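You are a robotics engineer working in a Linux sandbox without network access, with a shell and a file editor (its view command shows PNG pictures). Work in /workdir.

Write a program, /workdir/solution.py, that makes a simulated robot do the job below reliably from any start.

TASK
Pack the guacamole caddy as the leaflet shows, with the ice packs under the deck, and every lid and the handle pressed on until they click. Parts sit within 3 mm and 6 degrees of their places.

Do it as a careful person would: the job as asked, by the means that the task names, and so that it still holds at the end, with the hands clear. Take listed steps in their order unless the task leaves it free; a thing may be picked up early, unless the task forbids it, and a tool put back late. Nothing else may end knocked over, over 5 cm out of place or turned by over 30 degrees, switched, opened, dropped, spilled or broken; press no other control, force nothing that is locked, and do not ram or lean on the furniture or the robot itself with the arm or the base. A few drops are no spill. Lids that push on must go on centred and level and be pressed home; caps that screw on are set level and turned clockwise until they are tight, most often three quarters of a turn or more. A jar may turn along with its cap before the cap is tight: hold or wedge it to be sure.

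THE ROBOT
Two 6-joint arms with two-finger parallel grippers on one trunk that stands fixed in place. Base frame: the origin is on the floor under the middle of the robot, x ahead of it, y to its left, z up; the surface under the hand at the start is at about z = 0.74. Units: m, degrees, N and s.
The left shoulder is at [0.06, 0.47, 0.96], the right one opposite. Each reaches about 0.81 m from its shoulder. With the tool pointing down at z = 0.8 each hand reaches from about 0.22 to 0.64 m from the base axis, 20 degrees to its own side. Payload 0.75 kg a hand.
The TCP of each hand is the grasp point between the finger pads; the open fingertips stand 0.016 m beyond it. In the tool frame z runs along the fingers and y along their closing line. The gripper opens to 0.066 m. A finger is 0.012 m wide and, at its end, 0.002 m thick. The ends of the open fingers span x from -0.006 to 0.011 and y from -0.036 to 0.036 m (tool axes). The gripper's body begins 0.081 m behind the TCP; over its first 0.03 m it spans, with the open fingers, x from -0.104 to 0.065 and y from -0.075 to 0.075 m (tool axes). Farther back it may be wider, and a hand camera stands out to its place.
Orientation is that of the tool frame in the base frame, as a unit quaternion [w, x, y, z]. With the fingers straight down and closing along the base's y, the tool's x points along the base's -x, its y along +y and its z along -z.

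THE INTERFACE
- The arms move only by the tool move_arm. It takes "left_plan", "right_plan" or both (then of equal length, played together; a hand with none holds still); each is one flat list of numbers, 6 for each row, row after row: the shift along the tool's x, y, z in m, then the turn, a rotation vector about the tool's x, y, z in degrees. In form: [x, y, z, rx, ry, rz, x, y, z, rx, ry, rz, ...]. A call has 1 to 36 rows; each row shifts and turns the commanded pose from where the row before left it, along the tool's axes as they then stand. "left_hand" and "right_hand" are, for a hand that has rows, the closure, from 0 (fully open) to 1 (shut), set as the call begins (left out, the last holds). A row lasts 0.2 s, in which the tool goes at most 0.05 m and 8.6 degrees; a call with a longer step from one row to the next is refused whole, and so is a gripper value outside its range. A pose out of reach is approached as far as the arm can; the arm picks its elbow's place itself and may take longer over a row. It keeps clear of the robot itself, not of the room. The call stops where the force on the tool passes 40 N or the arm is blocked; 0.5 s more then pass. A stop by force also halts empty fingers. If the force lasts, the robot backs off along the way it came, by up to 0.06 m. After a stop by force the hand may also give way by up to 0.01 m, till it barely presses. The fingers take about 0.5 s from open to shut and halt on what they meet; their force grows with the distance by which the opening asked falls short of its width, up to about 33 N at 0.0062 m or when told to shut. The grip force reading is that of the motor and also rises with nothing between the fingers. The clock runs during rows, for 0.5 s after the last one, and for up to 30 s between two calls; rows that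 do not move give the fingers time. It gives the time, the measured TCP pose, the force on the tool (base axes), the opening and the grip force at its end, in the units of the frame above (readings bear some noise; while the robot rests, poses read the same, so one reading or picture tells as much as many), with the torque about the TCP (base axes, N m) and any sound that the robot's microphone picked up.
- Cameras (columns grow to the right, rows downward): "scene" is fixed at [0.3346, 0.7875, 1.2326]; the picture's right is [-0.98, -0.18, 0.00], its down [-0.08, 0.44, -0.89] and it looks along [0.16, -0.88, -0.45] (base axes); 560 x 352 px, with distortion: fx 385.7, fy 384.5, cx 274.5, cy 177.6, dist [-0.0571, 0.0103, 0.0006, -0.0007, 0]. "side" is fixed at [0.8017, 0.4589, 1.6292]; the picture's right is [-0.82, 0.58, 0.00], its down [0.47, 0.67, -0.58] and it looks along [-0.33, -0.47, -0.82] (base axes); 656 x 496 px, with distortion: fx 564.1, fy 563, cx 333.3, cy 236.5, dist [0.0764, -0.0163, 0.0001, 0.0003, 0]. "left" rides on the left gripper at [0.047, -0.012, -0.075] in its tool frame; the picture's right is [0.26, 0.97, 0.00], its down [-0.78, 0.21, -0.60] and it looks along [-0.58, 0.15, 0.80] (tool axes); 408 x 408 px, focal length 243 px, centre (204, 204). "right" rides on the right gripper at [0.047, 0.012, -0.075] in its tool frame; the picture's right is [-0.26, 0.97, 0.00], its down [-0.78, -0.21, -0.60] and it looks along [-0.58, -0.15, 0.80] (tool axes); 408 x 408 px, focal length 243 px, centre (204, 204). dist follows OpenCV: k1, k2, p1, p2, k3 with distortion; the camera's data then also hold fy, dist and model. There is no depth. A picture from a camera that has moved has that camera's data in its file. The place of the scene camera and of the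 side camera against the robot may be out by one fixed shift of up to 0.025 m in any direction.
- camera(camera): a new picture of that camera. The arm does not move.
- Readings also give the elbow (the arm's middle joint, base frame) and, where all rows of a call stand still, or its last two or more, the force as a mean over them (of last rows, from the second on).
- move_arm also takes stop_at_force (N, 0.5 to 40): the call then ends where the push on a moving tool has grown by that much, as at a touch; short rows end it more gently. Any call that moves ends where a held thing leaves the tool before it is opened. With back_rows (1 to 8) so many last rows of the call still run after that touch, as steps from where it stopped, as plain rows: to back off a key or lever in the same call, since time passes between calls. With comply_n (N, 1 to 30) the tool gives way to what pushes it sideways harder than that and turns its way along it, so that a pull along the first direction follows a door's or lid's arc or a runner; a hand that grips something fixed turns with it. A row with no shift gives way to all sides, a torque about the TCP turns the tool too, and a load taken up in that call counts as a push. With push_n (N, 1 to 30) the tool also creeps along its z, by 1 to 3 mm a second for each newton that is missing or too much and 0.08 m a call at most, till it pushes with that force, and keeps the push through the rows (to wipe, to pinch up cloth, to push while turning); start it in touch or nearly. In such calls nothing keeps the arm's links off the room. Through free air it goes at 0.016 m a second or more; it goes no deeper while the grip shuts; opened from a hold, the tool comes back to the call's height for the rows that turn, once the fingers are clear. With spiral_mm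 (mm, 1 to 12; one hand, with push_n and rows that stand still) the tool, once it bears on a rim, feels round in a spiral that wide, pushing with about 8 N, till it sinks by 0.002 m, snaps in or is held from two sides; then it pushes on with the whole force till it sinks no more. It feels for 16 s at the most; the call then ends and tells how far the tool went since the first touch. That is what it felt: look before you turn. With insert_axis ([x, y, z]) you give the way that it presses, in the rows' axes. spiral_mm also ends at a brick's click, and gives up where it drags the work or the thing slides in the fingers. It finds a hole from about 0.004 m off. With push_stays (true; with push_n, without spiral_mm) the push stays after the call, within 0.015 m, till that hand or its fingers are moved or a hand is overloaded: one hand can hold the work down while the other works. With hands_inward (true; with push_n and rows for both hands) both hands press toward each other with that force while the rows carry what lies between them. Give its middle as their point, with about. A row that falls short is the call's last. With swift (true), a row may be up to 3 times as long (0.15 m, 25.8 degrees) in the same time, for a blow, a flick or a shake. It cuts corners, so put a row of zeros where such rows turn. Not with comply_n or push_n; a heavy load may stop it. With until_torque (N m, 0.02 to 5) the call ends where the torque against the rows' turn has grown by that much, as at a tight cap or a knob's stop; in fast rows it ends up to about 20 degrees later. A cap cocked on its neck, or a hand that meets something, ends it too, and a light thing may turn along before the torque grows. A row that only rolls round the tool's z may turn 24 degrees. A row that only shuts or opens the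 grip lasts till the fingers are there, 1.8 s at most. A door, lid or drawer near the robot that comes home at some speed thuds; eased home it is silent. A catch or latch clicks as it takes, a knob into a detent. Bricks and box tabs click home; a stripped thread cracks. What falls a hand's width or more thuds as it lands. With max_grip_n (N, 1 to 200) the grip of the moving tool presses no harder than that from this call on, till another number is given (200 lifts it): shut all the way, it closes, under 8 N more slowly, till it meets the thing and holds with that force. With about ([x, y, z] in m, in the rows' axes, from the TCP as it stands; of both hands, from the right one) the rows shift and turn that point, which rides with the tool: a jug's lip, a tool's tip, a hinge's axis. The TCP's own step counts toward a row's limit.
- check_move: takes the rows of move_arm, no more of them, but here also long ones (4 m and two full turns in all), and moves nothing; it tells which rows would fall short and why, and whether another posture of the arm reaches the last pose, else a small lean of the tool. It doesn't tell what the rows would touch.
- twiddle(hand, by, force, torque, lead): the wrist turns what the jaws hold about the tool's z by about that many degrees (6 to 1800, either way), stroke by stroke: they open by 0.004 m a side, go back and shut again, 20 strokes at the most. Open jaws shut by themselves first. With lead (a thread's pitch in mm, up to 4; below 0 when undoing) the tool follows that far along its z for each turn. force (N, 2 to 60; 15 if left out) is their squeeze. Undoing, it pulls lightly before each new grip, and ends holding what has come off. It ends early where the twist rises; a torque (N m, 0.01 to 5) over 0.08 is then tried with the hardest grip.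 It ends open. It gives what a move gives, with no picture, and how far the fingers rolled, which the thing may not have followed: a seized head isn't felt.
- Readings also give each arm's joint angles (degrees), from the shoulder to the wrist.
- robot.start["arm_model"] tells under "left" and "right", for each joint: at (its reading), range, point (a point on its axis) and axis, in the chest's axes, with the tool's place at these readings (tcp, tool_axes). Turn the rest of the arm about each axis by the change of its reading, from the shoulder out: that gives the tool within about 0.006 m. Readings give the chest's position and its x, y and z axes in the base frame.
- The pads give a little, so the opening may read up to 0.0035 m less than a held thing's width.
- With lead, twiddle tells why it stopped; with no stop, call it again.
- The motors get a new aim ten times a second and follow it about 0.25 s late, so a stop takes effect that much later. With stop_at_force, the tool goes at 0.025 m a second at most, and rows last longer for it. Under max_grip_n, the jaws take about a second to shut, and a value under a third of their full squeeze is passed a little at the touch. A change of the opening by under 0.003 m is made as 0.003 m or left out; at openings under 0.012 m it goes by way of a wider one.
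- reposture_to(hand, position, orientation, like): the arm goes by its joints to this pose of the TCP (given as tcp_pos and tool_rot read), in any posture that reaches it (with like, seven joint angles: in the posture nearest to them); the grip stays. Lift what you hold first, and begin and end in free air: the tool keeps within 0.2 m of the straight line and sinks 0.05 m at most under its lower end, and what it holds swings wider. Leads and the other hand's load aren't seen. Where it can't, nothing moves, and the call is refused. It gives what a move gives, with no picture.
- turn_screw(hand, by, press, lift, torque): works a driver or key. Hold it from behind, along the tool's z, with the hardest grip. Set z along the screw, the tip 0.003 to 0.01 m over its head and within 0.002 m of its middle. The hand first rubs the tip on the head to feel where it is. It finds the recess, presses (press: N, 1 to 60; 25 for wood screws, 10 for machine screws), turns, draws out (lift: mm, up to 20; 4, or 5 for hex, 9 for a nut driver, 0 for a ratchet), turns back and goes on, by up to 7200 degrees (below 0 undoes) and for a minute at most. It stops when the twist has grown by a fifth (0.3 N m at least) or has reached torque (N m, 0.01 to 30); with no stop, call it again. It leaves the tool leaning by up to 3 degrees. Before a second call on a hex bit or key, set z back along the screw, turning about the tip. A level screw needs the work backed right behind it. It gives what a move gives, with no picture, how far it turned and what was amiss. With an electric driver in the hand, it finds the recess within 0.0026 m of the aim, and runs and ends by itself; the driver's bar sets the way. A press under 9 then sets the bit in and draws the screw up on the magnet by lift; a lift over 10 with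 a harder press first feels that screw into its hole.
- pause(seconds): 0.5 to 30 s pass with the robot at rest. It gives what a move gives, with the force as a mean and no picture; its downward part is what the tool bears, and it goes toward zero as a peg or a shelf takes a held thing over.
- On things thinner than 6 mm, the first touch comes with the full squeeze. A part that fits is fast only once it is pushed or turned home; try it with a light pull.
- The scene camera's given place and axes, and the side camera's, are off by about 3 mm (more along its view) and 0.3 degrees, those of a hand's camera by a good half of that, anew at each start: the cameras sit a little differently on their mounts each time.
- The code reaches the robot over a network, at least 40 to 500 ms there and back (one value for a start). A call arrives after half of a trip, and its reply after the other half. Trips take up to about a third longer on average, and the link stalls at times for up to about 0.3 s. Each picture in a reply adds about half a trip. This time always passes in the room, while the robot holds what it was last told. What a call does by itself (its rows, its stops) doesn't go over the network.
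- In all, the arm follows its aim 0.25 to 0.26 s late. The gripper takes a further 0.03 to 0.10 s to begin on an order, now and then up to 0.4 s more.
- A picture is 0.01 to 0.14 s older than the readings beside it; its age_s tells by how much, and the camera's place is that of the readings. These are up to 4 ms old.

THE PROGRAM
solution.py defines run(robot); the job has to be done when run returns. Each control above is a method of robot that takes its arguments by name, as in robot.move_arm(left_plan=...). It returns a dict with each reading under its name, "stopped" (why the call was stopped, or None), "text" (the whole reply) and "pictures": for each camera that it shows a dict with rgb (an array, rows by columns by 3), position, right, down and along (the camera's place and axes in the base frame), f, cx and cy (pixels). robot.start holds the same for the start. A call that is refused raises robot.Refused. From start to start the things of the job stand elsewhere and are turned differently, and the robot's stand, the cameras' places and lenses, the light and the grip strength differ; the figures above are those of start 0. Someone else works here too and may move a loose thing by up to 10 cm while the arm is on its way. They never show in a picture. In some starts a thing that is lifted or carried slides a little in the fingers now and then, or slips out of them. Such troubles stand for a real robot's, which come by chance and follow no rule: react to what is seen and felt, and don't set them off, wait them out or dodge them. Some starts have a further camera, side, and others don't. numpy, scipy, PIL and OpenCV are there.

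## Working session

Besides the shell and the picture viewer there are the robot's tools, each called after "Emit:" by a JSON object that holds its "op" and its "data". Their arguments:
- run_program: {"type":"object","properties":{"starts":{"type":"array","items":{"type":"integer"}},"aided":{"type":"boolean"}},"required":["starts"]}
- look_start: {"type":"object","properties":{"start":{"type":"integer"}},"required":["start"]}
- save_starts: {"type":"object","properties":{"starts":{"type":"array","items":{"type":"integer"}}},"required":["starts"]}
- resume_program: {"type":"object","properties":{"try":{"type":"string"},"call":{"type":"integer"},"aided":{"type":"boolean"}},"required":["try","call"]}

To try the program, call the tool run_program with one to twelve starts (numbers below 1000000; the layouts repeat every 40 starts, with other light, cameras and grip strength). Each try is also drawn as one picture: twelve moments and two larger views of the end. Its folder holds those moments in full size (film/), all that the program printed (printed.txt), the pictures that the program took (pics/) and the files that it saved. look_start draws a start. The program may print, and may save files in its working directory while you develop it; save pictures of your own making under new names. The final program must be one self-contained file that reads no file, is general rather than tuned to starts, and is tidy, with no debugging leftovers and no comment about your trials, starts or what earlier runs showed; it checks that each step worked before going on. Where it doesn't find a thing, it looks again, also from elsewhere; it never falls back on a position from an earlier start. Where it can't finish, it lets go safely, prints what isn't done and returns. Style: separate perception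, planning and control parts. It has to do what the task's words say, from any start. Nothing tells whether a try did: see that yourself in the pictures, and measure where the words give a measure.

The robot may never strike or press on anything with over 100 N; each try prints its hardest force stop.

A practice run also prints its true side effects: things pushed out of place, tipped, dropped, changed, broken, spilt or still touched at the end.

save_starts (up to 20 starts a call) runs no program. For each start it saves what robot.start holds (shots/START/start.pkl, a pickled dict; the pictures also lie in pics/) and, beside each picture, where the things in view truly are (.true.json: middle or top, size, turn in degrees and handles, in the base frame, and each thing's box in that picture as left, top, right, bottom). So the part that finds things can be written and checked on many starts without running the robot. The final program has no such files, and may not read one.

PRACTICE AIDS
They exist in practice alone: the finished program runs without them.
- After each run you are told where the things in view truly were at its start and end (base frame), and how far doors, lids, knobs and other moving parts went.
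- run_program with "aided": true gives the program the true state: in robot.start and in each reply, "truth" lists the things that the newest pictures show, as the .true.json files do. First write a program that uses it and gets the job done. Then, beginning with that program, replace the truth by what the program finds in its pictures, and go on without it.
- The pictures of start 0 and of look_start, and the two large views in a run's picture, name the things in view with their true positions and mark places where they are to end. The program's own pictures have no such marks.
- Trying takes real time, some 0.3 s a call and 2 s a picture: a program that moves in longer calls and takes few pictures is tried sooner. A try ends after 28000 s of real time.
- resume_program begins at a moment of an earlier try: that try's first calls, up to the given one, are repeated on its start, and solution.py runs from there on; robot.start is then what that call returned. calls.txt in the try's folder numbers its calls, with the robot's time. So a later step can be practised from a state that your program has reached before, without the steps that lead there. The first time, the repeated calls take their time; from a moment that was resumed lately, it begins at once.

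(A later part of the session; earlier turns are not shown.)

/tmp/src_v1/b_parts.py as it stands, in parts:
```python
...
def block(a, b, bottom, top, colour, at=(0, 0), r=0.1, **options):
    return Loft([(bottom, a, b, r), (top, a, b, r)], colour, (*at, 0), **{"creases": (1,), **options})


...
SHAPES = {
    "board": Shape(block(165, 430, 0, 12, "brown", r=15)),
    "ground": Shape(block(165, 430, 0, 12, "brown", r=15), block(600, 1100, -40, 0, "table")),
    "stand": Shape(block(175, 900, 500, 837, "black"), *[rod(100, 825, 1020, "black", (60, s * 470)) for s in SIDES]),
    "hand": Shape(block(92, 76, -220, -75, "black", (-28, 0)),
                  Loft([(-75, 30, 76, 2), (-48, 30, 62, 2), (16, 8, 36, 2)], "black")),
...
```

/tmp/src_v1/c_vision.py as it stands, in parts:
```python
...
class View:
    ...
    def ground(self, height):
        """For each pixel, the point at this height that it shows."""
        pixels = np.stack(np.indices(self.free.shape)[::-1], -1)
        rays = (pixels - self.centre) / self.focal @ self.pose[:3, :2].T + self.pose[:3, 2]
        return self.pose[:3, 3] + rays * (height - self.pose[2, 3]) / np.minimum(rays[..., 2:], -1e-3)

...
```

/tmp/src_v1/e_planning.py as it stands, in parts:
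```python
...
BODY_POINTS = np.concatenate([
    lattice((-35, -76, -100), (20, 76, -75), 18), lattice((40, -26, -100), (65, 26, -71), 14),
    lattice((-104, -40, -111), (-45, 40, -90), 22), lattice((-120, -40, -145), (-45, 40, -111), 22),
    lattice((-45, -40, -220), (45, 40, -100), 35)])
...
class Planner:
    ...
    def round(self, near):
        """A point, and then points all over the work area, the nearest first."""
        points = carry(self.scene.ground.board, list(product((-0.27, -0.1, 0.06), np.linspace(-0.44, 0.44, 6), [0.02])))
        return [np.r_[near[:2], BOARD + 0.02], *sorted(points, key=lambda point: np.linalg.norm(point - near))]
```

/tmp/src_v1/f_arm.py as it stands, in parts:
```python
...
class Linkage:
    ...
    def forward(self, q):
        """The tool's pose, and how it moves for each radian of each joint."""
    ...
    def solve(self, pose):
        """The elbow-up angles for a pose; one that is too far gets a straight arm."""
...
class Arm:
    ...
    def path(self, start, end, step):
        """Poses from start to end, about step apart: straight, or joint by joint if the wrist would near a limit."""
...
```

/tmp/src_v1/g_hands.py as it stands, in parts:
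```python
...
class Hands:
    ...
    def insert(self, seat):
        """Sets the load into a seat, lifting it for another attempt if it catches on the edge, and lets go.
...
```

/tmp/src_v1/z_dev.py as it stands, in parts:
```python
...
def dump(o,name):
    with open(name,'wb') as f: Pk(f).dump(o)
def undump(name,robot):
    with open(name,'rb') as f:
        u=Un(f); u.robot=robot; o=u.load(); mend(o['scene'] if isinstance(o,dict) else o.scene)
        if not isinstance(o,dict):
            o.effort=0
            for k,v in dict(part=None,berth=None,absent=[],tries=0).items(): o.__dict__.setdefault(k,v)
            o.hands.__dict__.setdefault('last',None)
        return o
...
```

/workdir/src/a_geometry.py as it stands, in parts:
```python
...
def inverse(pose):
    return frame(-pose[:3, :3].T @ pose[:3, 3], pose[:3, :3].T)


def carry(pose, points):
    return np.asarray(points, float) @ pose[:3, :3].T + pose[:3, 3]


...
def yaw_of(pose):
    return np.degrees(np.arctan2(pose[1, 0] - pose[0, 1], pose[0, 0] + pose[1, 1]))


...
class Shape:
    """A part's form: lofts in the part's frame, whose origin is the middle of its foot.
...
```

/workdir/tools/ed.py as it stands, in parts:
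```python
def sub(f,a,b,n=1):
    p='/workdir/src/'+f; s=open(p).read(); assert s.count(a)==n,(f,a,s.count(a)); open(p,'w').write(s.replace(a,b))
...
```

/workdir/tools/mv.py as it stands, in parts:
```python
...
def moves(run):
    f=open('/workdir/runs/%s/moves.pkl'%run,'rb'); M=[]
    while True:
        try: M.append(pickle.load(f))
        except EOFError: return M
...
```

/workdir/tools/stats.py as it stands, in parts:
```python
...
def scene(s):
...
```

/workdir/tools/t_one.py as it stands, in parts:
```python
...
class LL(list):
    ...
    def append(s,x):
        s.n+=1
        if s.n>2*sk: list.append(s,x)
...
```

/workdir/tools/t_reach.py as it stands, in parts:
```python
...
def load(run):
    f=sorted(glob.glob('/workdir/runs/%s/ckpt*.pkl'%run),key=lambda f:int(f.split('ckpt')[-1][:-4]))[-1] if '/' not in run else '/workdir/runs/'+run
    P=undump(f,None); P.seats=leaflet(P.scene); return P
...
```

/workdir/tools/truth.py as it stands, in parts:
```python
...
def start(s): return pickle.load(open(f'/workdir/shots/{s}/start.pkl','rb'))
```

```bash
cd /workdir && cat src/e_planning.py
```

```text
# ======================================================================
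# Planning
# ======================================================================

# A way for the fingers to take a part (mm, degrees): the middle of the bite, the way that the hand faces, the width
# between the pads, the height of the fingertips, how far up the pads the bite lies, the opening to come with,
# how much of a makeshift it is, and how the hand may lean sideways and tip forward.
Grip = namedtuple("Grip", "at heading width floor depth opening cost leans pitches",
                  defaults=(0, (0,), (0, 5, 10, 15, 20, 25, 30, 35, 39, 42, 45, 48, 51)))
ASLANT, ACROSS = (-45, -30, -15, 0, 15, 30, 45), (-90, -65, -55, -45, 55, 65, 90)
GRIPS = {
    "base": [Grip((-78.5, y), heading, 3, floor, depth, opening, cost) for y in (-80, -40, 0) for heading in (90, -90)
             for floor, depth, opening, cost in ((42, 7, 26, 0), (53, 2, 10, 4))],
    "deck": [Grip(at, heading + flip, width, 1.5, 3, width + 16, abs(at[0]) / 15) for flip in (0, 180)
             for at, heading, width in (((0, -16), 90, 26), ((-36, -52), 0, 26), ((36, -52), 0, 26), ((-36, 32), 0, 50))],
    "ice": [Grip((0, 0), 90, 55, 7.5, 3, 66, 0, (0, 5, -5)), Grip((0, 0), 90, 55, 10, 3, 60, 4, (0, 5, -5)),
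            *[Grip((0, y), 90, 55, 2, 3, 61, 12, (0, 8, -8), ASLANT) for y in (-30, 0, 30)]],
    "tub": [Grip((0, 0), 90, 54, 33, 7, 66, 0, (0, 5, -5)),
            *[Grip((0, y), 90, 54, 34, 5, 62, 12, (0, 7, -7), ASLANT) for y in (-20, 0, 20)],
            Grip((-22, 0), 90, 50, -2.8, 4, 64, 12, (-90,), ASLANT)],
    "cover": [Grip((0, 0), 90, 13, 12, 6, 36)],
    "lid": [Grip((0, 0), 0, 16, 11.5, 6, 36)],
    "shaker": [Grip((0, 0), 0, 23, 76, 9, 42), Grip((0, 0), 0, 23, 68, 5, 36, 2, (0,), ACROSS)],
    "handle": [Grip((0, 0), 90, 22, 124, 11, 44, 0, (0, 10, -10, 20, -20)),
               Grip((0, 0), 90, 22, 120.5, 7, 32, 6, (80, 90, -80, -90), ASLANT)],
    **{colour: [Grip((0, 0), 0, 50, 33, 8, 66), Grip((0, 0), 0, 50, 32, 8, 64, 2, (0,), ACROSS)] for colour in CUP_HOLES},
}
# Shut fingers on top of a flat part, to slide it.
TOUCHES = {"ice": [Grip((0, 0), heading, 0, 18, 0, 0, 0, (0, 15, -15), (0, 15, 30)) for heading in (0, 90)]}
# How far a part may be tipped about its y axis as it is set down, if it can't be stood upright. A tub drops onto its
# foot from there, and the handle can only lie.
TIPS = {"tub": (0, 28), "shaker": (0, 90), "handle": (90, 55), **{colour: (0, 90) for colour in CUP_HOLES}}
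RISE = 70 * MM
# A place for a part: its pose on a carrier, the depth from the first possible touch, and whether it must click.
Seat = namedtuple("Seat", "kind carrier pose depth snaps")
# A way to hold a part: the tool's pose in the part's frame.
Grasp = namedtuple("Grasp", "cost arm grip hold")
# A stop on the table: the grasp that brings a part there, its pose there, and the cost of bringing it on.
Relay = namedtuple("Relay", "grasp spot onward")


def leaflet(scene):
    """The seats in the order of the leaflet's steps."""
    base, deck, tub = (scene.of_kind(kind)[0] for kind in ("base", "deck", "tub"))
    cups = [scene.of_kind(colour)[0] for colour in CUP_HOLES]

    def seat(kind, carrier, at, height, depth, yaw=0, snaps=False):
        return Seat(kind, carrier, flat(at[0] * MM, at[1] * MM, height * MM, yaw), depth * MM, snaps)

    return [*[seat("ice", base, (0, side * ICE_POCKET), 4, 5, 90) for side in SIDES],
            seat("deck", base, (0, 0), 44, 13),
            seat("tub", deck, TUB_SLOT, -19, 27, 90),
            *[seat(each.kind, deck, CUP_HOLES[each.kind], -18, 26) for each in cups],
            seat("cover", tub, (0, 0), 44, 6, snaps=True),
            *[seat("lid", each, (0, 0), 44, 6, snaps=True) for each in cups],
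            seat("shaker", deck, SHAKER_HOLE, -40, 48),
            seat("handle", base, (0, 0), 28, 29, snaps=True)]


def place_of(seat):
    return seat.carrier.world() @ seat.pose if seat.carrier else seat.pose


def lattice(low, high, spacing):
    """Points on the faces of a box (mm)."""
    points = np.array(list(product(*[np.linspace(a, b, int((b - a) / spacing) + 2) for a, b in zip(low, high)])))
    return points[((points == low) | (points == high)).any(1)] * MM


def finger_points():
    rings = [FINGER[:4] + (FINGER[4:] - FINGER[:4]) * share for share in np.linspace(0, 1, 17)]
    return np.concatenate([*rings, *[(ring + ring[[2, 3, 0, 1]]) / 2 for ring in rings], CARRIAGE])


FINGER_POINTS = finger_points()
BODY_POINTS = np.concatenate([
    lattice((-35, -76, -100), (20, 76, -75), 18), lattice((40, -26, -100), (65, 26, -71), 14),
    lattice((-104, -40, -111), (-45, 40, -90), 22), lattice((-120, -40, -145), (-45, 40, -111), 22),
    lattice((-45, -40, -220), (45, 40, -100), 35)])
BODY_MARGIN = 6 * MM


def holding(grip, pitch, lean):
    rot = pointing(0, grip.heading, pitch, lean)[:3, :3]
    tips = np.concatenate([jaw(FINGER[:4], grip.width * MM, side) for side in SIDES]) @ rot.T
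    bite = rot @ (2.8, 0, 16 - grip.depth) * MM
    return frame(np.r_[np.multiply(grip.at, MM) - bite[:2], grip.floor * MM - tips[:, 2].min()], rot)


def way_out(hand):
    """The direction in which a hand leaves a part: upward, as far as its fingers allow."""
    return unit(Z - hand[2, 1] * hand[:3, 1] - abs(hand[2, 1]) * hand[:3, 2])


def backed(hand, length):
    return frame(hand[:3, 3] + length * way_out(hand), hand[:3, :3])


def brink(part, hand):
    """How far a hand has to back off a part till its fingertips are clear of it."""
    tips = carry(hand, np.concatenate([jaw(FINGER[:4], WIDEST / 2, side) for side in SIDES]))
    return (carry(part.world(), part.shape.hull) @ way_out(hand)).max() - (tips @ way_out(hand)).min()


def likenesses(part):
    """The turns that leave a part as it is."""
    return [flat(0, 0, 0, yaw) for yaw in range(0, 360, part.period or 15)]


class Planner:
    """Chooses grasps, resting places, viewpoints and routes from what the scene holds."""

    def __init__(self, scene):
        self.scene = scene

    @staticmethod
    def room(points, bodies):
        return rooms(points, bodies).min()

    def fixtures(self):
        return [(SHAPES["ground"], self.scene.ground.board), (SHAPES["stand"], np.eye(4))]

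    def hand_room(self, pose, opening, bodies):
        """The least gap between a hand and these bodies; the fingers may come as near to the table as they like."""
        fingers = carry(pose, np.concatenate([jaw(FINGER_POINTS, opening, side) for side in SIDES]))
        if self.room(fingers, self.fixtures()) < -MM:
            return -MM
        return min(self.room(fingers, bodies), self.room(carry(pose, BODY_POINTS), [*bodies, *self.fixtures()]) - BODY_MARGIN)

    @staticmethod
    def strain(arm, pose, rise):
        """What it costs an arm to work at a pose and that far above it; infinite out of reach."""
        q = arm.joints(pose)
        slack = arm.linkage.slack(q)
        if slack > 0:
            slack = min(slack, arm.linkage.slack(arm.joints(raised(pose, rise))))
        return np.inf if slack <= 0 else abs(q[5]) / 120 + 10 / (slack + 2)

    def bite_room(self, pose, width, opening, bodies):
        """The least gap between these bodies and the fingertips, as they close from an opening to a width."""
        tips = [jaw(FINGER[:4], each, side) for each in np.arange(width, opening + MM, 3 * MM) for side in SIDES]
        return self.room(carry(pose, np.concatenate(tips)), bodies)

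    def best_turn(self, arm, part, pose, hold, widths, bodies, limit=np.inf, margin=0):
        """The cost of the easiest of a part's likenesses for a hand with this hold, and that likeness."""
        best = np.inf, None
        turns = [(self.strain(arm, pose @ like @ hold, RISE), like) for like in likenesses(part)]
        for cost, like in sorted(turns, key=lambda each: each[0]):
            if cost >= min(best[0], limit):
                break
            room = self.hand_room(pose @ like @ hold, widths[1] * MM, bodies) / MM
            cost += 10 / (max(room, 0) + 2) + 3 * sum(np.allclose(like @ hold, each) for each in part.fumbles)
            if (room > margin and cost < min(best[0], limit)
                    and self.bite_room(pose @ like @ hold, *np.multiply(widths, MM), bodies) > 0):
                best = cost, like
        return best

    @staticmethod
    def styles(part, grips=GRIPS):
        """The ways to hold a part, each with its cost."""
        return [(grip.cost + abs(pitch) / 12 + abs(lean) / 15, grip, holding(grip, pitch, lean))
                for grip in grips.get(part.kind, []) for pitch in grip.pitches for lean in grip.leans]

    def grasps(self, part, arms, grips=GRIPS):
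        """All the ways in which these arms can take a part, the easiest first. After a fumble they need more room."""
        bodies, found, margin = self.scene.bodies(part), [], 1.5 * len(part.fumbles)
        for arm, (cost, grip, hold) in product(arms, self.styles(part, grips)):
            extra, like = self.best_turn(arm, part, part.world(), hold, (grip.width, grip.opening), bodies, margin=margin)
            if like is not None:
                found.append(Grasp(cost + extra, arm, grip, like @ hold))
        return sorted(found, key=lambda grasp: grasp.cost)

    def setting(self, grasp, part, goal, limit=np.inf):
        """The cost of setting a part down at a goal, and the likeness of the goal to aim for."""
        widths = grasp.grip.width, grasp.grip.width + 2
        return self.best_turn(grasp.arm, part, goal, grasp.hold, widths, self.scene.bodies(part), limit)

    def transfer(self, part, grasps, goal, limit=np.inf):
        """The best of these grasps for bringing a part to a goal, or None."""
        best = None
        for grasp in grasps:
            if grasp.cost < limit:
                cost = grasp.cost + self.setting(grasp, part, goal, limit - grasp.cost)[0]
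                if cost < limit:
                    best, limit = grasp._replace(cost=cost), cost
        return best

    def spots(self, part, tip, reserved):
        """Free places on the bare table for a part that is tipped that far, each with the room around it."""
        ground, attitude = self.scene.ground, frame(rot=turn(Y, tip))
        clearance = ground.clearance(self.scene.bodies(part) + reserved)
        attitude = raised(attitude, -carry(attitude, part.shape.points)[:, 2].min())
        hull = carry(attitude, part.shape.hull)
        step = 0.01 if part.size > 0.1 else 0.03
        places = np.array(list(product(np.arange(0.24, 0.44, step), np.arange(-0.52, 0.3, 0.03), [TABLE])))
        for yaw in range(0, 360, 30) if tip else range(0, part.period or 1, 15):
            gaps = sample(clearance, ground.cells(places[:, None] + hull @ turn(Z, yaw).T)).min(1)
            for place, room in zip(places[gaps > 14 * MM], gaps[gaps > 14 * MM]):
                yield flat(*place, yaw) @ attitude, min(room, 50 * MM)

    def relay(self, part, grasps, arm, goal, bodies, tip, reserved):
        """How to put a part down so that an arm can bring it on to a goal among bodies; None if it can't be."""
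        onward = [Grasp(cost + self.best_turn(arm, part, goal, hold, [grip.width] * 2, bodies)[0], arm, grip, hold)
                  for cost, grip, hold in self.styles(part) if tip < 45 or abs(hold[2, 2]) < 0.8]
        onward = sorted(onward, key=lambda grasp: grasp.cost)[:8]
        fall = frame(rot=turn(Y, 90 * round(tip / 90) - tip))
        # The middle of the table is kept for what has to pass from one hand to the other.
        passing = all(grasp.arm is not arm for grasp in grasps)
        options = [(40 * max(spot[1, 3] + 0.3, 0) * (not passing) + 30 * max(0.33 - spot[0, 3], 0) + 0.06 / room
                    + 2 * distance(spot, part.world()), spot) for spot, room in self.spots(part, tip, reserved)]
        best = np.inf, None
        for cost, spot in sorted(options, key=lambda option: option[0]):
            if not grasps or not cost + grasps[0].cost + onward[0].cost + 2 < best[0]:
                break
            first = self.transfer(part, grasps[:12], spot, best[0] - cost - onward[0].cost)
            second = first and self.transfer(part, onward, raised(spot @ fall, 15 * MM * (tip % 90 > 0)),
                                             best[0] - cost - first.cost)
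            if second:
                best = cost + first.cost + second.cost, Relay(first, spot, second.cost)
        return best[1]

    @staticmethod
    def sweep(start, end, count=7):
        step = gap(end, start)
        return [nudged(start, step * share) for share in np.linspace(0, 1, count)]

    def in_the_way(self, base, poses):
        return [part for part in self.scene.parts if part.found and part is not base and part.parent is not base
                and self.room(carry(part.world(), part.shape.hull), [(base.shape, pose) for pose in poses]) < 14 * MM]

    def stretch(self, arm, pose):
        """How far the arm has to reach out to the farthest seat of a base at this pose."""
        seats = carry(pose, np.array([(*at, 0) for at in (*CUP_HOLES.values(), TUB_SLOT, (0, -ICE_POCKET))]) * MM)
        return np.linalg.norm((seats - arm.linkage.shoulder)[:, :2], axis=1).max()

    def firm(self, pose):
        """Whether the base would stand firm on the board at this pose."""
        return self.scene.ground.beyond(carry(pose, [(0, SOCKET * MM, 0), (-70 * MM, 0, 0)])).max() < -12 * MM

    def berth(self, arm, base):
        """Where to draw the base so that an arm reaches all its seats with little to clear, and what is in the way."""
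        start, (x, y), options = base.world(), self.scene.ground.board[:2, 3], []
        for dx, dy, yaw in product(np.arange(-0.15, 0.04, 0.01), np.arange(-0.08, 0.041, 0.01), range(0, 31, 10)):
            pose = flat(x + dx, y + dy, BOARD, yaw)
            if self.firm(pose):
                options.append((100 * max(self.stretch(arm, pose) - 0.58, 0) + 5 * distance(pose, start) - yaw / 30, pose))
        best = np.inf, start, []
        for cost, pose in sorted(options, key=lambda option: option[0]):
            if cost > best[0]:
                break
            blocking = self.in_the_way(base, self.sweep(start, pose)[1:])
            cost += sum(50 if part.kind == "deck" else 2.5 for part in blocking)
            if cost < best[0]:
                best = cost, pose, blocking
        return best[1:]

    def sidesteps(self, base, part):
        """Places near by that the base can be drawn to without touching anything, those away from a part first."""
        start = base.world()
        steps = [turn(Z, bearing) @ X * length for length, bearing in product((0.03, 0.05), range(0, 360, 30))]
        for step in sorted(steps, key=lambda step: step @ unit(part.centre() - base.centre())):
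            pose = frame(step) @ start
            if self.firm(pose) and not self.in_the_way(base, [pose]):
                yield pose

    def slides(self, part):
        """Places near by where a flat part would lie with more room round it than now, the roomiest first."""
        shape, bodies = part.shape, self.scene.bodies(part) + self.fixtures()
        lowest = carry(part.world(), shape.points)[:, 2].min()
        start, top = flat(*part.centre()[:2], lowest, yaw_of(part.world())), shape.hull[shape.hull[:, 2] > 0.7 * shape.high[2]]
        poses = [frame(turn(Z, bearing) @ X * length) @ start for length in (0.015, 0.03) for bearing in range(0, 360, 30)]
        gaps = np.array([np.minimum(rooms(carry(pose, top), bodies), 25 * MM) for pose in [start, *poses]])
        return [poses[index] for index in np.argsort(-gaps[1:].mean(1))[:8] if gaps[1 + index].min() > max(gaps[0].min(), 0)]

    def tucked(self, arm, pose):
        """The pose, drawn toward the shoulder as far as it takes to reach it."""
        inward = unit((arm.linkage.shoulder - pose[:3, 3]) * [1, 1, 0])
        for _ in range(20):
            if arm.joints(pose)[2] > arm.linkage.low[2]:
                break
            pose = nudged(pose, np.r_[5 * MM * inward, 0, 0, 0])
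        return pose

    def route(self, arm, goal):
        """Poses from the hand to a goal: as low as clears everything with its load, and higher while a part is lost."""
        start = arm.world()
        held = [part for part in self.scene.parts if part.parent is arm]
        bodies = self.scene.around(arm, *held) + self.fixtures()

        def room(pose):
            return min([self.hand_room(pose, arm.width, bodies)]
                       + [self.room(carry(pose @ part.local, part.shape.hull), bodies) for part in held])

        needed = min(15 * MM, room(start) - 2 * MM, room(goal) - 2 * MM)
        floor = 0 if all(part.found for part in self.scene.parts) else BOARD + 0.15
        poses = arm.path(start, goal, 0.03)
        if all(room(pose) > needed and pose[2, 3] > floor for pose in poses):
            return poses
        for level in max(start[2, 3], goal[2, 3], floor) + np.arange(0, 0.25, 0.02):
            over = [self.tucked(arm, raised(pose, level - pose[2, 3])) for pose in (start, goal)]
            poses = arm.path(*over, 0.03)
            if all(room(pose) > 15 * MM for pose in poses):
                break
        return arm.path(start, over[0], 0.02) + over[:1] + poses + over[1:] + arm.path(over[1], goal, 0.02)

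    def fresh_viewpoint(self, arm, target, ranges, views):
        """A pose that shows a point from another side than these views do; None if there is none."""
        sides = np.reshape([unit(view.pose[:3, 3] - target) for view in views], (-1, 3))
        return next((pose for pose in self.viewpoints(arm, target, ranges)
                     if (sides @ unit((pose @ arm.lens)[:3, 3] - target) < np.cos(np.radians(20))).all()), None)

    def viewpoints(self, arm, target, ranges):
        """Poses that show a point in the free half of the picture, the handiest first."""
        bearing = np.degrees(np.arctan2(*(target - arm.linkage.shoulder)[1::-1]))
        options = sorted(product(ranges, range(-5, 56, 15), range(-60, 61, 20)),
                         key=lambda option: 20 * option[0] + abs(option[1] - 25) / 30 + abs(option[2]) / 20)
        bodies, (*_, other) = self.scene.bodies(), self.scene.around(arm)
        for reach, pitch, swing in options:
            pose = pointing(target, bearing + swing, pitch) @ frame((0.02, 0, -reach))
            if (arm.linkage.slack(arm.joints(pose)) > 2 and self.hand_room(pose, WIDEST, bodies) > 25 * MM
                    and self.hand_room(pose, WIDEST, [other]) > 50 * MM):
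                yield pose

    def lookout(self, arm, part, carrier):
        """The viewpoint that would tell most of how a part in the other hand stands to its carrier; None if none helps."""
        scene, view = self.scene, copy(self.scene.views[arm])
        view.opening = WIDEST
        view.refresh()
        known, base = scene.between(part, carrier), scene.base
        shift = transport((part.world() - base.world())[:3, 3])
        sights = [(each.shape, each.world(), scene.around(arm, each)) for each in (part, base)]
        vague = [np.diag(spread(size, size, size / 3, size / 3) ** -2) for size in (30, 1.5)]
        poses = [pose for end in np.unique(np.r_[part.ends(), [0 * Z]], axis=0)
                 for pose in self.viewpoints(arm, carry(part.world(), end), (0.12, 0.17, 0.24))]
        best = 0.85 * part.doubt(known), None
        for pose in [arm.world()] + poses:
            view.pose = pose @ arm.lens
            of_part, of_base = (np.linalg.inv(view.promise(*sight) + info) for sight, info in zip(sights, vague))
            left = known - known @ np.linalg.solve(known + of_part + shift @ of_base @ shift.T, known)
            cost = part.doubt(left) * (1 + min(distance(pose, arm.world()), 0.15))
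            if cost < best[0]:
                best = cost, pose
        return best[1]

    def nearer(self, point):
        return min(self.scene.arms, key=lambda arm: np.linalg.norm(point - arm.linkage.shoulder))

    def round(self, near):
        """A point, and then points all over the work area, the nearest first."""
        points = carry(self.scene.ground.board, list(product((-0.27, -0.1, 0.06), np.linspace(-0.44, 0.44, 6), [0.02])))
        return [np.r_[near[:2], BOARD + 0.02], *sorted(points, key=lambda point: np.linalg.norm(point - near))]
```

```bash
cd /workdir/runs/044_start84 && python - <<'EOF'
import json,glob,os,cv2,numpy as np
cams=[l.split() for l in open('calls.txt') if l.strip().endswith('camera')]
pics=sorted(p for p in glob.glob('pics/*.png') if not os.path.basename(p).startswith('000'))
print(len(cams),len(pics))
ims=[]
for c,p in zip(cams,pics):
    if 379<=int(c[0])<=406:
        j=json.load(open(p[:-3]+'json')); print(c[:2],p,j['position'],j['along']); ims.append(cv2.imread(p)[::-1,::-1])
ims=(ims+[ims[-1]*0]*8)[:8]
cv2.imwrite('/workdir/view/x.png',cv2.resize(np.vstack([np.hstack(ims[:4]),np.hstack(ims[4:])]),None,fx=.8,fy=.8))
EOF
grep -n -A8 '"stand"' /workdir/src/b_parts.py | head -30; grep -n -B1 -A4 '"hand"' /workdir/src/b_parts.py
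```

```text
172 172
['381', '724.1'] pics/426_right.png [0.4465, -0.1315, 0.9576] [0.6003, 0.368, -0.7102]
['384', '732.3'] pics/430_right.png [0.6448, -0.3443, 0.8848] [0.8961, -0.4083, -0.1741]
['386', '735.0'] pics/432_right.png [0.6453, -0.3448, 0.8464] [0.8996, -0.4056, -0.162]
['390', '741.5'] pics/436_right.png [0.6462, -0.344, 0.8685] [0.9, -0.3987, -0.1763]
['396', '756.2'] pics/442_right.png [0.4869, -0.2451, 0.9057] [0.4342, 0.8849, -0.1688]
['402', '765.1'] pics/448_right.png [0.4843, -0.243, 0.8803] [0.438, 0.8842, -0.1621]
47:    "stand": Shape(block(175, 900, 500, 837, "black"), *[rod(100, 825, 1020, "black", (60, s * 470)) for s in SIDES]),
48-    "hand": Shape(block(92, 76, -220, -75, "black", (-28, 0)),
49-                  Loft([(-75, 30, 76, 2), (-48, 30, 62, 2), (16, 8, 36, 2)], "black")),
50-    "base": Shape(
51-        block(80, 131, 0, 57, "teal", r=8),
52-        block(77, 128, 4, 57, "teal", r=5, hollow=True, unseen=(0,)),
53-        *[rod(10.5, 25, 57, "teal", (0, s * SOCKET)) for s in SIDES],
54-        *[Loft([(28, 5.4), (54.5, 5.4), (57, 7.7)], "teal", (0, s * SOCKET, 0), hollow=True, creases=(1,), unseen=(0,))
55-          for s in SIDES],
47-    "stand": Shape(block(175, 900, 500, 837, "black"), *[rod(100, 825, 1020, "black", (60, s * 470)) for s in SIDES]),
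48:    "hand": Shape(block(92, 76, -220, -75, "black", (-28, 0)),
49-                  Loft([(-75, 30, 76, 2), (-48, 30, 62, 2), (16, 8, 36, 2)], "black")),
50-    "base": Shape(
51-        block(80, 131, 0, 57, "teal", r=8),
52-        block(77, 128, 4, 57, "teal", r=5, hollow=True, unseen=(0,)),
```

View /workdir/view/x.png

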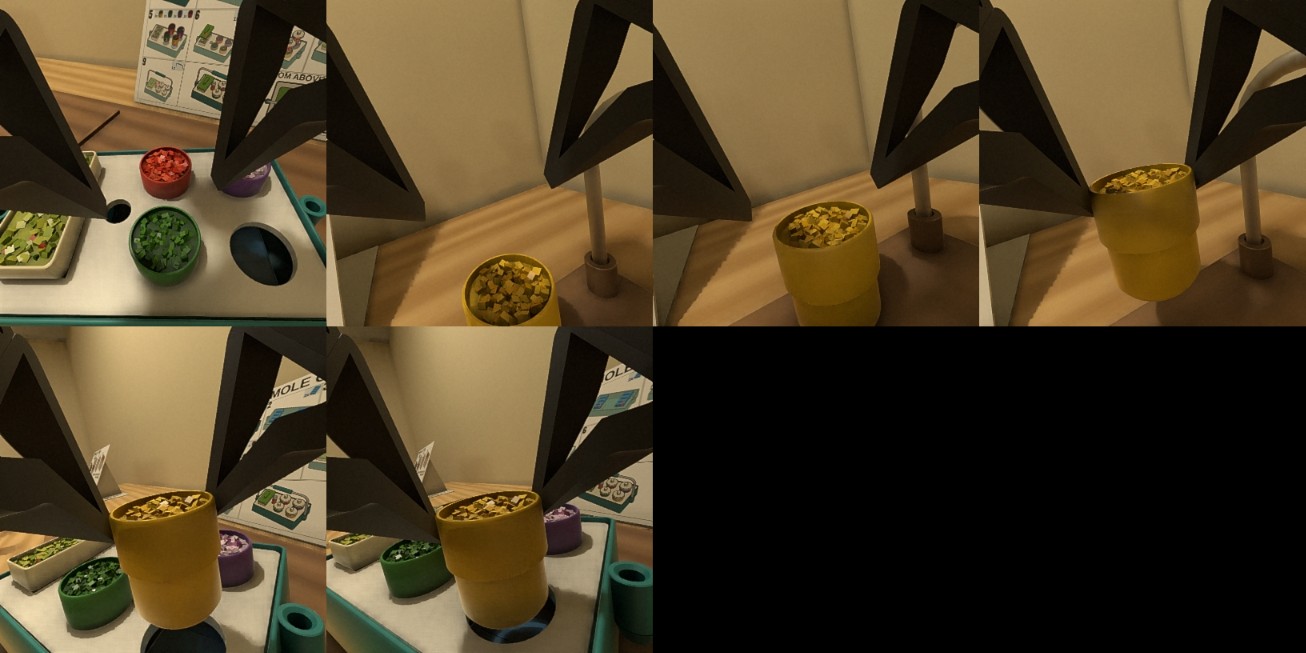

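```bash
cd /workdir && cat > solution.py <<'EOF'
import cv2, pickle
def run(robot):
    print(robot.start["text"][:1500])
    pickle.dump(robot.start, open("st.pkl", "wb"))
    for c in ("scene", "side", "left", "right"):
        try:
            cv2.imwrite(c + "_now.png", robot.camera(camera=c)["pictures"][c]["rgb"][..., ::-1])
        except Exception as e:
            print(c, e)
EOF
```

```text
(no output)
```

Emit:
{"op": "resume_program", "data": {"try": "044_start84", "call": 392}}

```text
start 84: the program ran to its end; ended at 751 s after 4 calls; force stops 0; side effects: caddy corn is still touched; picture: runs/045_start84/film.png
truly, at the start (base frame, m): blue ice pack middle [0.426, 0.312, 0.761], turned -46.0 degrees; blue ice pack middle [0.436, 0.166, 0.761], turned 170.0 degrees; white cup deck middle [0.65, 0.245, 0.765], turned -90.0 degrees; guacamole tub middle [0.472, 0.028, 0.777], turned 0.0 degrees; red tomato cup middle [0.63, -0.255, 0.777], turned -90.0 degrees; purple onion cup middle [0.712, -0.255, 0.777], turned -90.0 degrees; green cilantro cup middle [0.63, -0.34, 0.777], turned -90.0 degrees; yellow corn cup middle [0.728, -0.38, 0.777], turned -174.0 degrees; orange chili shaker middle [0.59, -0.405, 0.8], turned -90.0 degrees; green tub cover middle [0.436, -0.096, 0.764], turned -63.0 degrees; white cup lid middle [0.546, -0.255, 0.764], turned -90.0 degrees; white cup lid middle [0.546, -0.342, 0.764], turned -90.0 degrees; white cup lid middle [0.428, -0.215, 0.764], turned -108.0 degrees; white cup lid middle [0.439, -0.342, 0.764], turned -120.0 degrees; carrying handle middle [0.59, -0.458, 0.825], turned 0.0 degrees; long walnut board middle [0.59, -0.05, 0.758], turned -90.0 degrees
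truly, at the end (base frame, m): blue ice pack middle [0.553, -0.139, 0.765], turned 116.0 degrees; white cup deck middle [0.519, -0.068, 0.8], turned -64.0 degrees; guacamole tub middle [0.484, 0.007, 0.803], turned -64.0 degrees; red tomato cup middle [0.559, -0.066, 0.803], turned -63.0 degrees; purple onion cup middle [0.59, -0.131, 0.803], turned -93.0 degrees; green cilantro cup middle [0.495, -0.098, 0.803], turned -62.0 degrees; yellow corn cup middle [0.36, -0.479, 0.938], turned -76.0 degrees; orange chili shaker middle [0.59, -0.405, 0.8], turned -90.0 degrees; green tub cover middle [0.323, -0.315, 0.752], turned -1.0 degrees; white cup lid middle [0.546, -0.255, 0.764], turned -90.0 degrees; white cup lid middle [0.546, -0.342, 0.764], turned -90.0 degrees; white cup lid middle [0.428, -0.215, 0.764], turned -108.0 degrees; white cup lid middle [0.439, -0.342, 0.764], turned -120.0 degrees; carrying handle middle [0.59, -0.458, 0.825], turned 0.0 degrees; red tape gun middle [0.424, 0.619, 0.769], turned 10.0 degrees
t: 749.7
left_tcp_pos: [0.2844, 0.3701, 1.0214]
left_tool_rot: [0.018, -0.036, 0.999, -0.024]
left_ft_force: [-0.4, -0.3, -0.2]
left_torque: [0.02, -0.03, -0.02]
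left_gripper_width: 0.0657
left_gripper_force: 0.1
left_joint angles: [22.7, -23.0, 0.0, 120.4, 1.6, 79.6, 26.5]
left_elbow: [0.002, 0.4941, 1.2591]
right_tcp_pos: [0.3603, -0.4809, 0.9667]
right_tool_rot: [0.286, -0.623, 0.681, 0.257]
right_ft_force: [0.6, 0.7, 0.0]
right_torque: [0.07, 0.09, 0.04]
right_gripper_width: 0.049
right_gripper_force: 15.4
right_joint angles: [-27.9, 1.1, 0.0, 119.2, 41.4, 82.9, -127.0]
right_elbow: [0.1171, -0.501, 1.2589]
right joints allow a turn about the tool's z of: [300.0, -40.0]
the right forearm leant on something, up to 32 N
chest position: [-0.0, -0.0001, 0.96]
chest axes: [[1.0, -0.0002, 0.0], [0.0002, 1.0, 0.0], [0.0, 0.0, 1.0]]
stops so far: 1
stopped in row 10 (right hand): the arm was blocked (forearm on something outside); the commanded pose is now the measured one
```

```bash
cd /workdir && cp /tmp/final_v1.py solution.py; ls runs/045_start84
```

```text
calls.txt
film
film.png
left_now.png
pics
printed.txt
right_now.png
scene_now.png
side_now.png
solution.py
st.pkl
```

```bash
cd /workdir/runs/045_start84 && python - <<'EOF'
import cv2,numpy as np
a=cv2.imread('scene_now.png'); b=cv2.imread('side_now.png')
a=cv2.resize(a,None,fx=1.4,fy=1.4); h=max(a.shape[0],b.shape[0])
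pad=lambda i:np.pad(i,((0,h-i.shape[0]),(0,0),(0,0)))
im=np.hstack([pad(a),pad(b)]); im=(255*(im/255.)**.6).astype(np.uint8)
cv2.imwrite('/workdir/view/x.png',im)
EOF
grep -l "leant" /workdir/runs/*/log.txt | head
```

```text
(no output)
```

View /workdir/view/x.png

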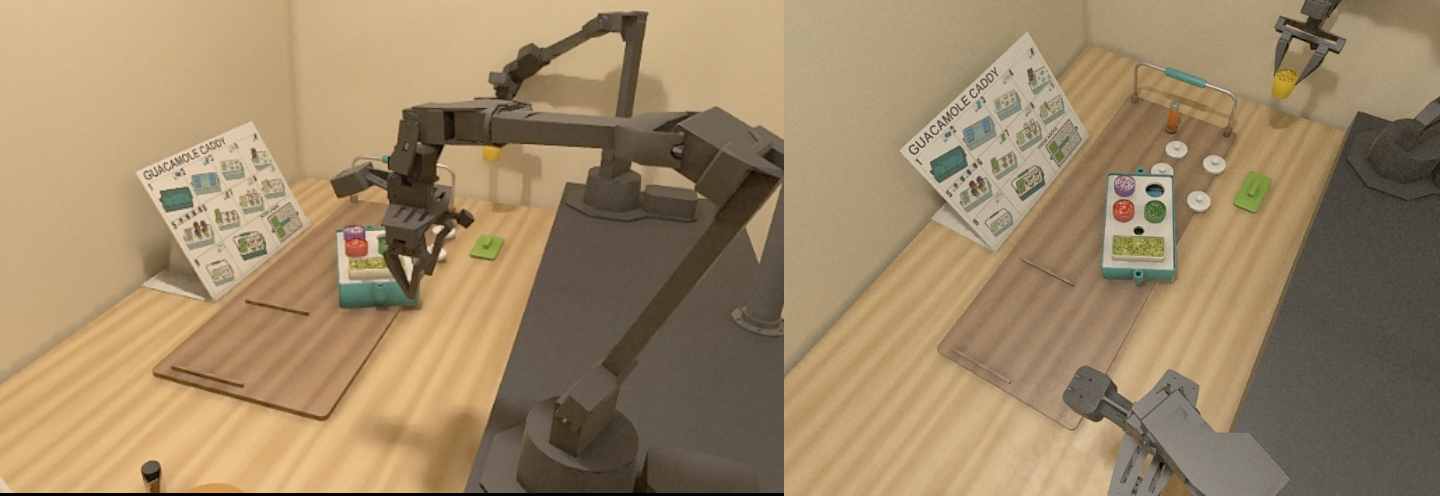

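```bash
cd /workdir && sed -n 38,47p src/b_parts.py; sed -n '/^class Ground/,/^class /p' src/c_vision.py | head -70; sed -n '/^def rooms/,/^$/p' src/a_geometry.py; python - <<'EOF'
import json,glob,cv2,numpy as np
f=sorted(glob.glob('/workdir/runs/045_start84/pics/*side.json'))[-1]; j=json.load(open(f))
K=np.array([[j['f'],0,j['cx']],[0,j['fy'],j['cy']],[0,0,1]]); R=np.array([j['right'],j['down'],j['along']]).T
for uv in [(1087-784,47),(1200-784,84),(1345-784,130),(1000-784,112),(830-784,255)]:
    n=cv2.undistortPoints(np.array([[uv]],float),K,np.array(j['dist']))[0,0]; d=R@np.r_[n,1]; p=np.array(j['position']); print(uv,(p+d*(0.74-p[2])/d[2]).round(3))
EOF
```

```text
CUP_HOLES = {"red": (36, -16), "purple": (36, -88), "green": (-36, -16), "yellow": (-36, -88)}
SHAKER_HOLE, TUB_SLOT, ICE_POCKET, SOCKET = (0, 29), (0, 82), 78, 140
BEND = [(115 + 25 * np.cos(t), 110 + 25 * np.sin(t)) for t in np.radians([0, 30, 60, 90])]

SHAPES = {
    "board": Shape(block(165, 430, 0, 12, "brown", r=15)),
    "ground": Shape(block(165, 430, 0, 12, "brown", r=15), block(600, 1100, -40, 0, "table")),
    "stand": Shape(block(175, 900, 500, 837, "black"), *[rod(100, 825, 1020, "black", (60, s * 470)) for s in SIDES]),
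class Ground:
    """The table from above, pieced together from pictures: where the board lies, and where it is bare."""

    CELL, CORNER = 4 * MM, np.array([0.1, -1.0, TABLE])
    GRID = CORNER + CELL * np.moveaxis(np.mgrid[:260, :500, :1], 0, -1)[:, :, 0]

    def __init__(self, views, bodies):
        for view in views:
            view.refresh()
        seen, brown, table, bare = sum(self.layers(view, bodies) for view in views)
        self.bare = cv2.blur(np.float32(bare / (seen + 0.1)), (5, 5)) > 0.5
        votes, results = np.float32((brown - table) / (seen + 0.5)), []
        for yaw in np.arange(-8, 8.1, 0.5):
            local = (self.GRID[:131, :251] - self.GRID[65, 125]) @ turn(Z, yaw)
            inside = np.float32((np.abs(local) < SHAPES["board"].high).all(-1))
            _, score, _, (column, row) = cv2.minMaxLoc(cv2.matchTemplate(votes, inside, cv2.TM_CCORR))
            results.append((score, *self.GRID[row + 65, column + 125], yaw))
        self.board = flat(*max(results)[1:])
        cov = np.diag(spread(8, 0.1, 0.02, 1) ** 2)
        fits = [fit for view in views if (fit := view.fit(SHAPES["board"], self.board, cov, self.board, bodies))]
        info = sum(fit.info * fit.support ** 4 for fit in fits) + np.linalg.inv(cov)
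        pull = sum(fit.info @ gap(fit.pose, self.board) * fit.support ** 4 for fit in fits)
        self.board = nudged(self.board, np.linalg.solve(info, pull + np.zeros(6)))

    def layers(self, view, bodies):
        """Maps of what a picture shows at all, of board, of table, and of where there is nothing but the kit."""
        brown, table, cream = (view.chance[colour] for colour in ("brown", "table", "cream"))
        kit = grown(view.stencil([carry(pose, shape.points) for shape, pose in bodies]), 2)
        return np.array([sample(view.free * layer, view.project(self.GRID))
                         for layer in (1, brown, table, np.maximum(brown + table + cream, kit))])

    def beyond(self, points):
        """How far points lie outside the board's edges, along its two axes."""
        return np.abs(carry(inverse(self.board), points)[..., :2]) - SHAPES["board"].high[:2]

    def cells(self, points):
        return (points - self.CORNER)[..., 1::-1] / self.CELL

    def clearance(self, bodies):
        """A map of how far each place on the table is from the board, from these bodies and from all that isn't bare."""
        free = np.uint8(grown(self.bare, 4) & (self.beyond(self.GRID).max(-1) > 0))
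        for shape, pose in bodies:
            cv2.fillConvexPoly(free, cv2.convexHull(np.int32(np.round(self.cells(carry(pose, shape.points))))), 0)
        return cv2.distanceTransform(free, cv2.DIST_L2, 5) * self.CELL


class Volume:
def rooms(points, bodies):
    """How far each point lies off the nearest of some bodies, each a shape with its pose."""
    return np.min([np.ones(points.shape[:-1])] + [shape.room(carry(inverse(pose), points)) for shape, pose in bodies], 0)

(303, 47) [ 0.971 -0.6    0.74 ]
(416, 84) [ 0.591 -0.61   0.74 ]
(561, 130) [ 0.173 -0.619  0.74 ]
(216, 112) [ 1.043 -0.235  0.74 ]
(46, 255) [1.103 0.324 0.74 ]
```

```bash
cd /workdir && cat tools/dbg.py | head -30; cat > tools/x.py <<'EOF'
import sys,glob,pickle,re
sys.path.insert(0,'/workdir/tools')
from dbg import *
EOF
python - <<'EOF'
import json,glob,cv2,numpy as np
def ray(cam,uv):
    f=sorted(glob.glob('/workdir/runs/045_start84/pics/*%s.json'%cam))[-1]; j=json.load(open(f))
    K=np.array([[j['f'],0,j['cx']],[0,j['fy'],j['cy']],[0,0,1]]); R=np.array([j['right'],j['down'],j['along']]).T
    n=cv2.undistortPoints(np.array([[uv]],float),K,np.array(j['dist']))[0,0]; return np.array(j['position'])[:2],(R@np.r_[n,1])[:2]
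(p,d),(q,e)=ray('scene',(294/1.4,100/1.4)),ray('side',(1086-784,20))
t=np.linalg.solve(np.c_[d,-e],q-p); print('corner',p+d*t[0])
EOF
```

```text
from dev import *
import time
load_src(globals(),['a_','b_','c_','d_','e_','f_','g_','h_'])
np.set_printoptions(linewidth=200,suppress=True,precision=2)
KIND={'ice':'ice','deck':'deck','guacamole':'tub','cup lid':'lid','cover':'cover','shaker':'shaker','handle':'handle','caddy':'base','red':'red','purple':'purple','cilantro':'green','yellow':'yellow','board':'board'}
def kind_of(t): return next((v for n,v in KIND.items() if n in t['name']),None)
def overlay(view,bodies,scale=2,gamma=.8,crop=None):
    im=(255*(np.clip(view.image[...,::-1],0,255)/255.)**gamma).astype(np.uint8)
    e=(view.free>0)&grown(view.free==0,1); im[e]=(0,0,255)
    x0,y0,x1,y1=crop or (0,0,408,408)
    im=cv2.resize(im[y0:y1,x0:x1],None,fx=scale,fy=scale,interpolation=cv2.INTER_CUBIC)
    for k,(sh,po) in enumerate(bodies):
        P,uv,n,c=view.outline(sh,po,bodies[:k]+bodies[k+1:])
        for (u,v),ci in zip(uv,c):
            cv2.circle(im,(int(((u-x0+.5)*scale-.5)*16),int(((v-y0+.5)*scale-.5)*16)),12,(255,0,255) if ci else (0,255,255),-1,cv2.LINE_AA,4)
    return np.ascontiguousarray(im[::-1,::-1])
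class Fake:
    def __init__(s,start): s.start=start
import json
_ns=globals()
_src=open('/workdir/src/z_dev.py').read()
exec(_src[_src.index('KINDS='):_src.index('def overlay')]+_src[_src.index('class Pk('):_src.index('def trace')],_ns)
def look(f):
    d=undump('/workdir/runs/'+f,None); return d['scene'],View(d['arm'],d['pic']),d
def rect(v,pose,z,x0,x1,y0,y1,k=12,tick=5,gamma=.7,axes=(0,1)):
    xs=np.arange(x0,x1,1/k); ys=np.arange(y1,y0,-1/k); g=np.full((len(ys),len(xs),3),float(z)); g[...,axes[0]]=xs; g[...,axes[1]]=ys[:,None]
    im=sample(v.raw,v.project(carry(pose,g*MM)))[...,::-1]; im=np.clip(im/np.percentile(im,99),0,1)**gamma*255; im=np.ascontiguousarray(im.astype(np.uint8))
    for x in range(int(np.ceil(x0/tick))*tick,x1,tick):
        u=int((x-x0)*k); im[::6,u]=(0,0,255); cv2.putText(im,str(x),(u+1,10),0,.35,(0,255,255),1)
    for y in range(int(np.ceil(y0/tick))*tick,y1,tick):
corner [ 1.06617199 -0.75292989]
```

```bash
cd /workdir/tools && cat > x.py <<'EOF'
from dbg import *
import glob,pickle
out=[]
for d in sorted(glob.glob('/workdir/runs/0[2-4]*_start*')):
    ck=sorted(glob.glob(d+'/ckpt*.pkl'))
    if len(ck)<12 or not os.path.exists(d+'/moves.pkl'): continue
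    try: P=undump(ck[3],None)
    except Exception as e: continue
    arm=P.right; board=P.scene.ground.board; worst=(9,)
    with open(d+'/moves.pkl','rb') as f:
        while 1:
            try: m=pickle.load(f)
            except EOFError: break
            if m['side']!='right': continue
            for q in m['aims'][::2]:
                pose=arm.linkage.forward(q)[0]; y=carry(inverse(board)@pose,BODY_POINTS)[:,1].min()
                if y<worst[0]: worst=(y,m['n'],m['held'],(pose[:3,3]*1000).round())
    out.append((worst,d[-11:],board[:2,3].round(3),round(yaw_of(board),1)))
for o in sorted(out,key=lambda o:o[0][0])[:14]: print('%.3f'%o[0][0],*o[0][1:],*o[1:])
print(len(out),np.percentile([o[0][0] for o in out],[25,50,75]))
EOF
python x.py
```

```text
Traceback (most recent call last):
  File "/workdir/tools/x.py", line 6, in <module>
    if len(ck)<12 or not os.path.exists(d+'/moves.pkl'): continue
                         ^^
NameError: name 'os' is not defined. Did you forget to import 'os'?
```

```bash
cd /workdir/tools && sed -i 's/import glob,pickle/import glob,pickle,os/' x.py && python x.py
```

```text
-0.610 445 cover [ 339. -527.  816.] /020_start5 [ 0.59 -0.05] 0.3
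-0.569 50 cover [ 340. -497.  855.] 039_start22 [ 0.59 -0.05] -0.1
-0.563 56 None [ 346. -492.  836.] 041_start43 [ 0.59 -0.05] -0.2
-0.557 57 None [ 345. -530.  784.] /020_start2 [ 0.59 -0.1 ] 0.1
-0.555 44 cover [ 336. -526.  801.] 026_start20 [ 0.59 -0.1 ] 0.1
-0.555 372 cover [ 327. -609.  824.] 026_start11 [ 0.64 -0.15] 0.3
-0.554 43 cover [ 337. -528.  846.] 026_start10 [ 0.59 -0.1 ] 0.5
-0.552 50 None [ 347. -530.  780.] 039_start27 [ 0.58 -0.1 ] 0.2
-0.551 47 cover [ 329. -522.  799.] /020_start7 [ 0.59 -0.1 ] 0.3
-0.550 50 cover [ 298. -522.  799.] 025_start14 [ 0.59 -0.1 ] 0.0
-0.550 43 cover [ 333. -525.  853.] 041_start38 [ 0.59 -0.1 ] 0.4
-0.550 88 None [ 308. -527.  827.] 025_start12 [ 0.59 -0.1 ] -0.2
-0.550 51 None [ 346. -526.  780.] 039_start25 [ 0.58 -0.1 ] 0.6
-0.549 57 None [ 346. -526.  783.] 041_start39 [ 0.59 -0.1 ] 0.3
44 [-0.55 -0.52 -0.47]
```

```bash
cd /workdir/tools && cat > e.py <<'EOF'
from ed import *
sub('b_parts.py','''    "stand": Shape(''','''    "wall": Shape(block(600, 200, 0, 900, "table", (0, -800))),
    "stand": Shape(''')
sub('e_planning.py','''        return [(SHAPES["ground"], self.scene.ground.board), (SHAPES["stand"], np.eye(4))]''',
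'''        board = self.scene.ground.board
        return [(SHAPES["ground"], board), (SHAPES["wall"], board), (SHAPES["stand"], np.eye(4))]''')
EOF
python e.py; cat > sheet.py <<'EOF'
import json,glob,os,cv2,sys,numpy as np
os.chdir('/workdir/runs/'+sys.argv[1]); t0,t1,n=map(int,sys.argv[2:5]); side=(sys.argv+[''])[5]
cams=[l.split() for l in open('calls.txt') if l.strip().endswith('camera')]
pics=sorted((p for p in glob.glob('pics/*.png') if not os.path.basename(p).startswith('000')),key=lambda p:int(os.path.basename(p).split('_')[0]))
sel=[(c,p) for c,p in zip(cams,pics) if t0<=float(c[1])<=t1 and side in p]
sel=[sel[int(i)] for i in np.unique(np.linspace(0,len(sel)-1,n).round())]
cols=6 if n>12 else 4; S=1500//cols if n>12 else 360; ims=[]
for c,p in sel:
    im=cv2.resize((255*(cv2.imread(p)[::-1,::-1]/255.)**.7).astype(np.uint8),(S,S),interpolation=cv2.INTER_AREA); cv2.putText(im,'#%s t%.0f %s'%(c[0],float(c[1]),p.split('_')[1][0]),(3,14),0,.5,(0,255,255),1); ims.append(im)
ims+=[ims[0]*0]*(-len(ims)%cols)
cv2.imwrite('/workdir/view/x.png',np.vstack([np.hstack(ims[i:i+cols]) for i in range(0,len(ims),cols)]))
EOF
python sheet.py 044_start89 380 1200 24
```

```text
(no output)
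```

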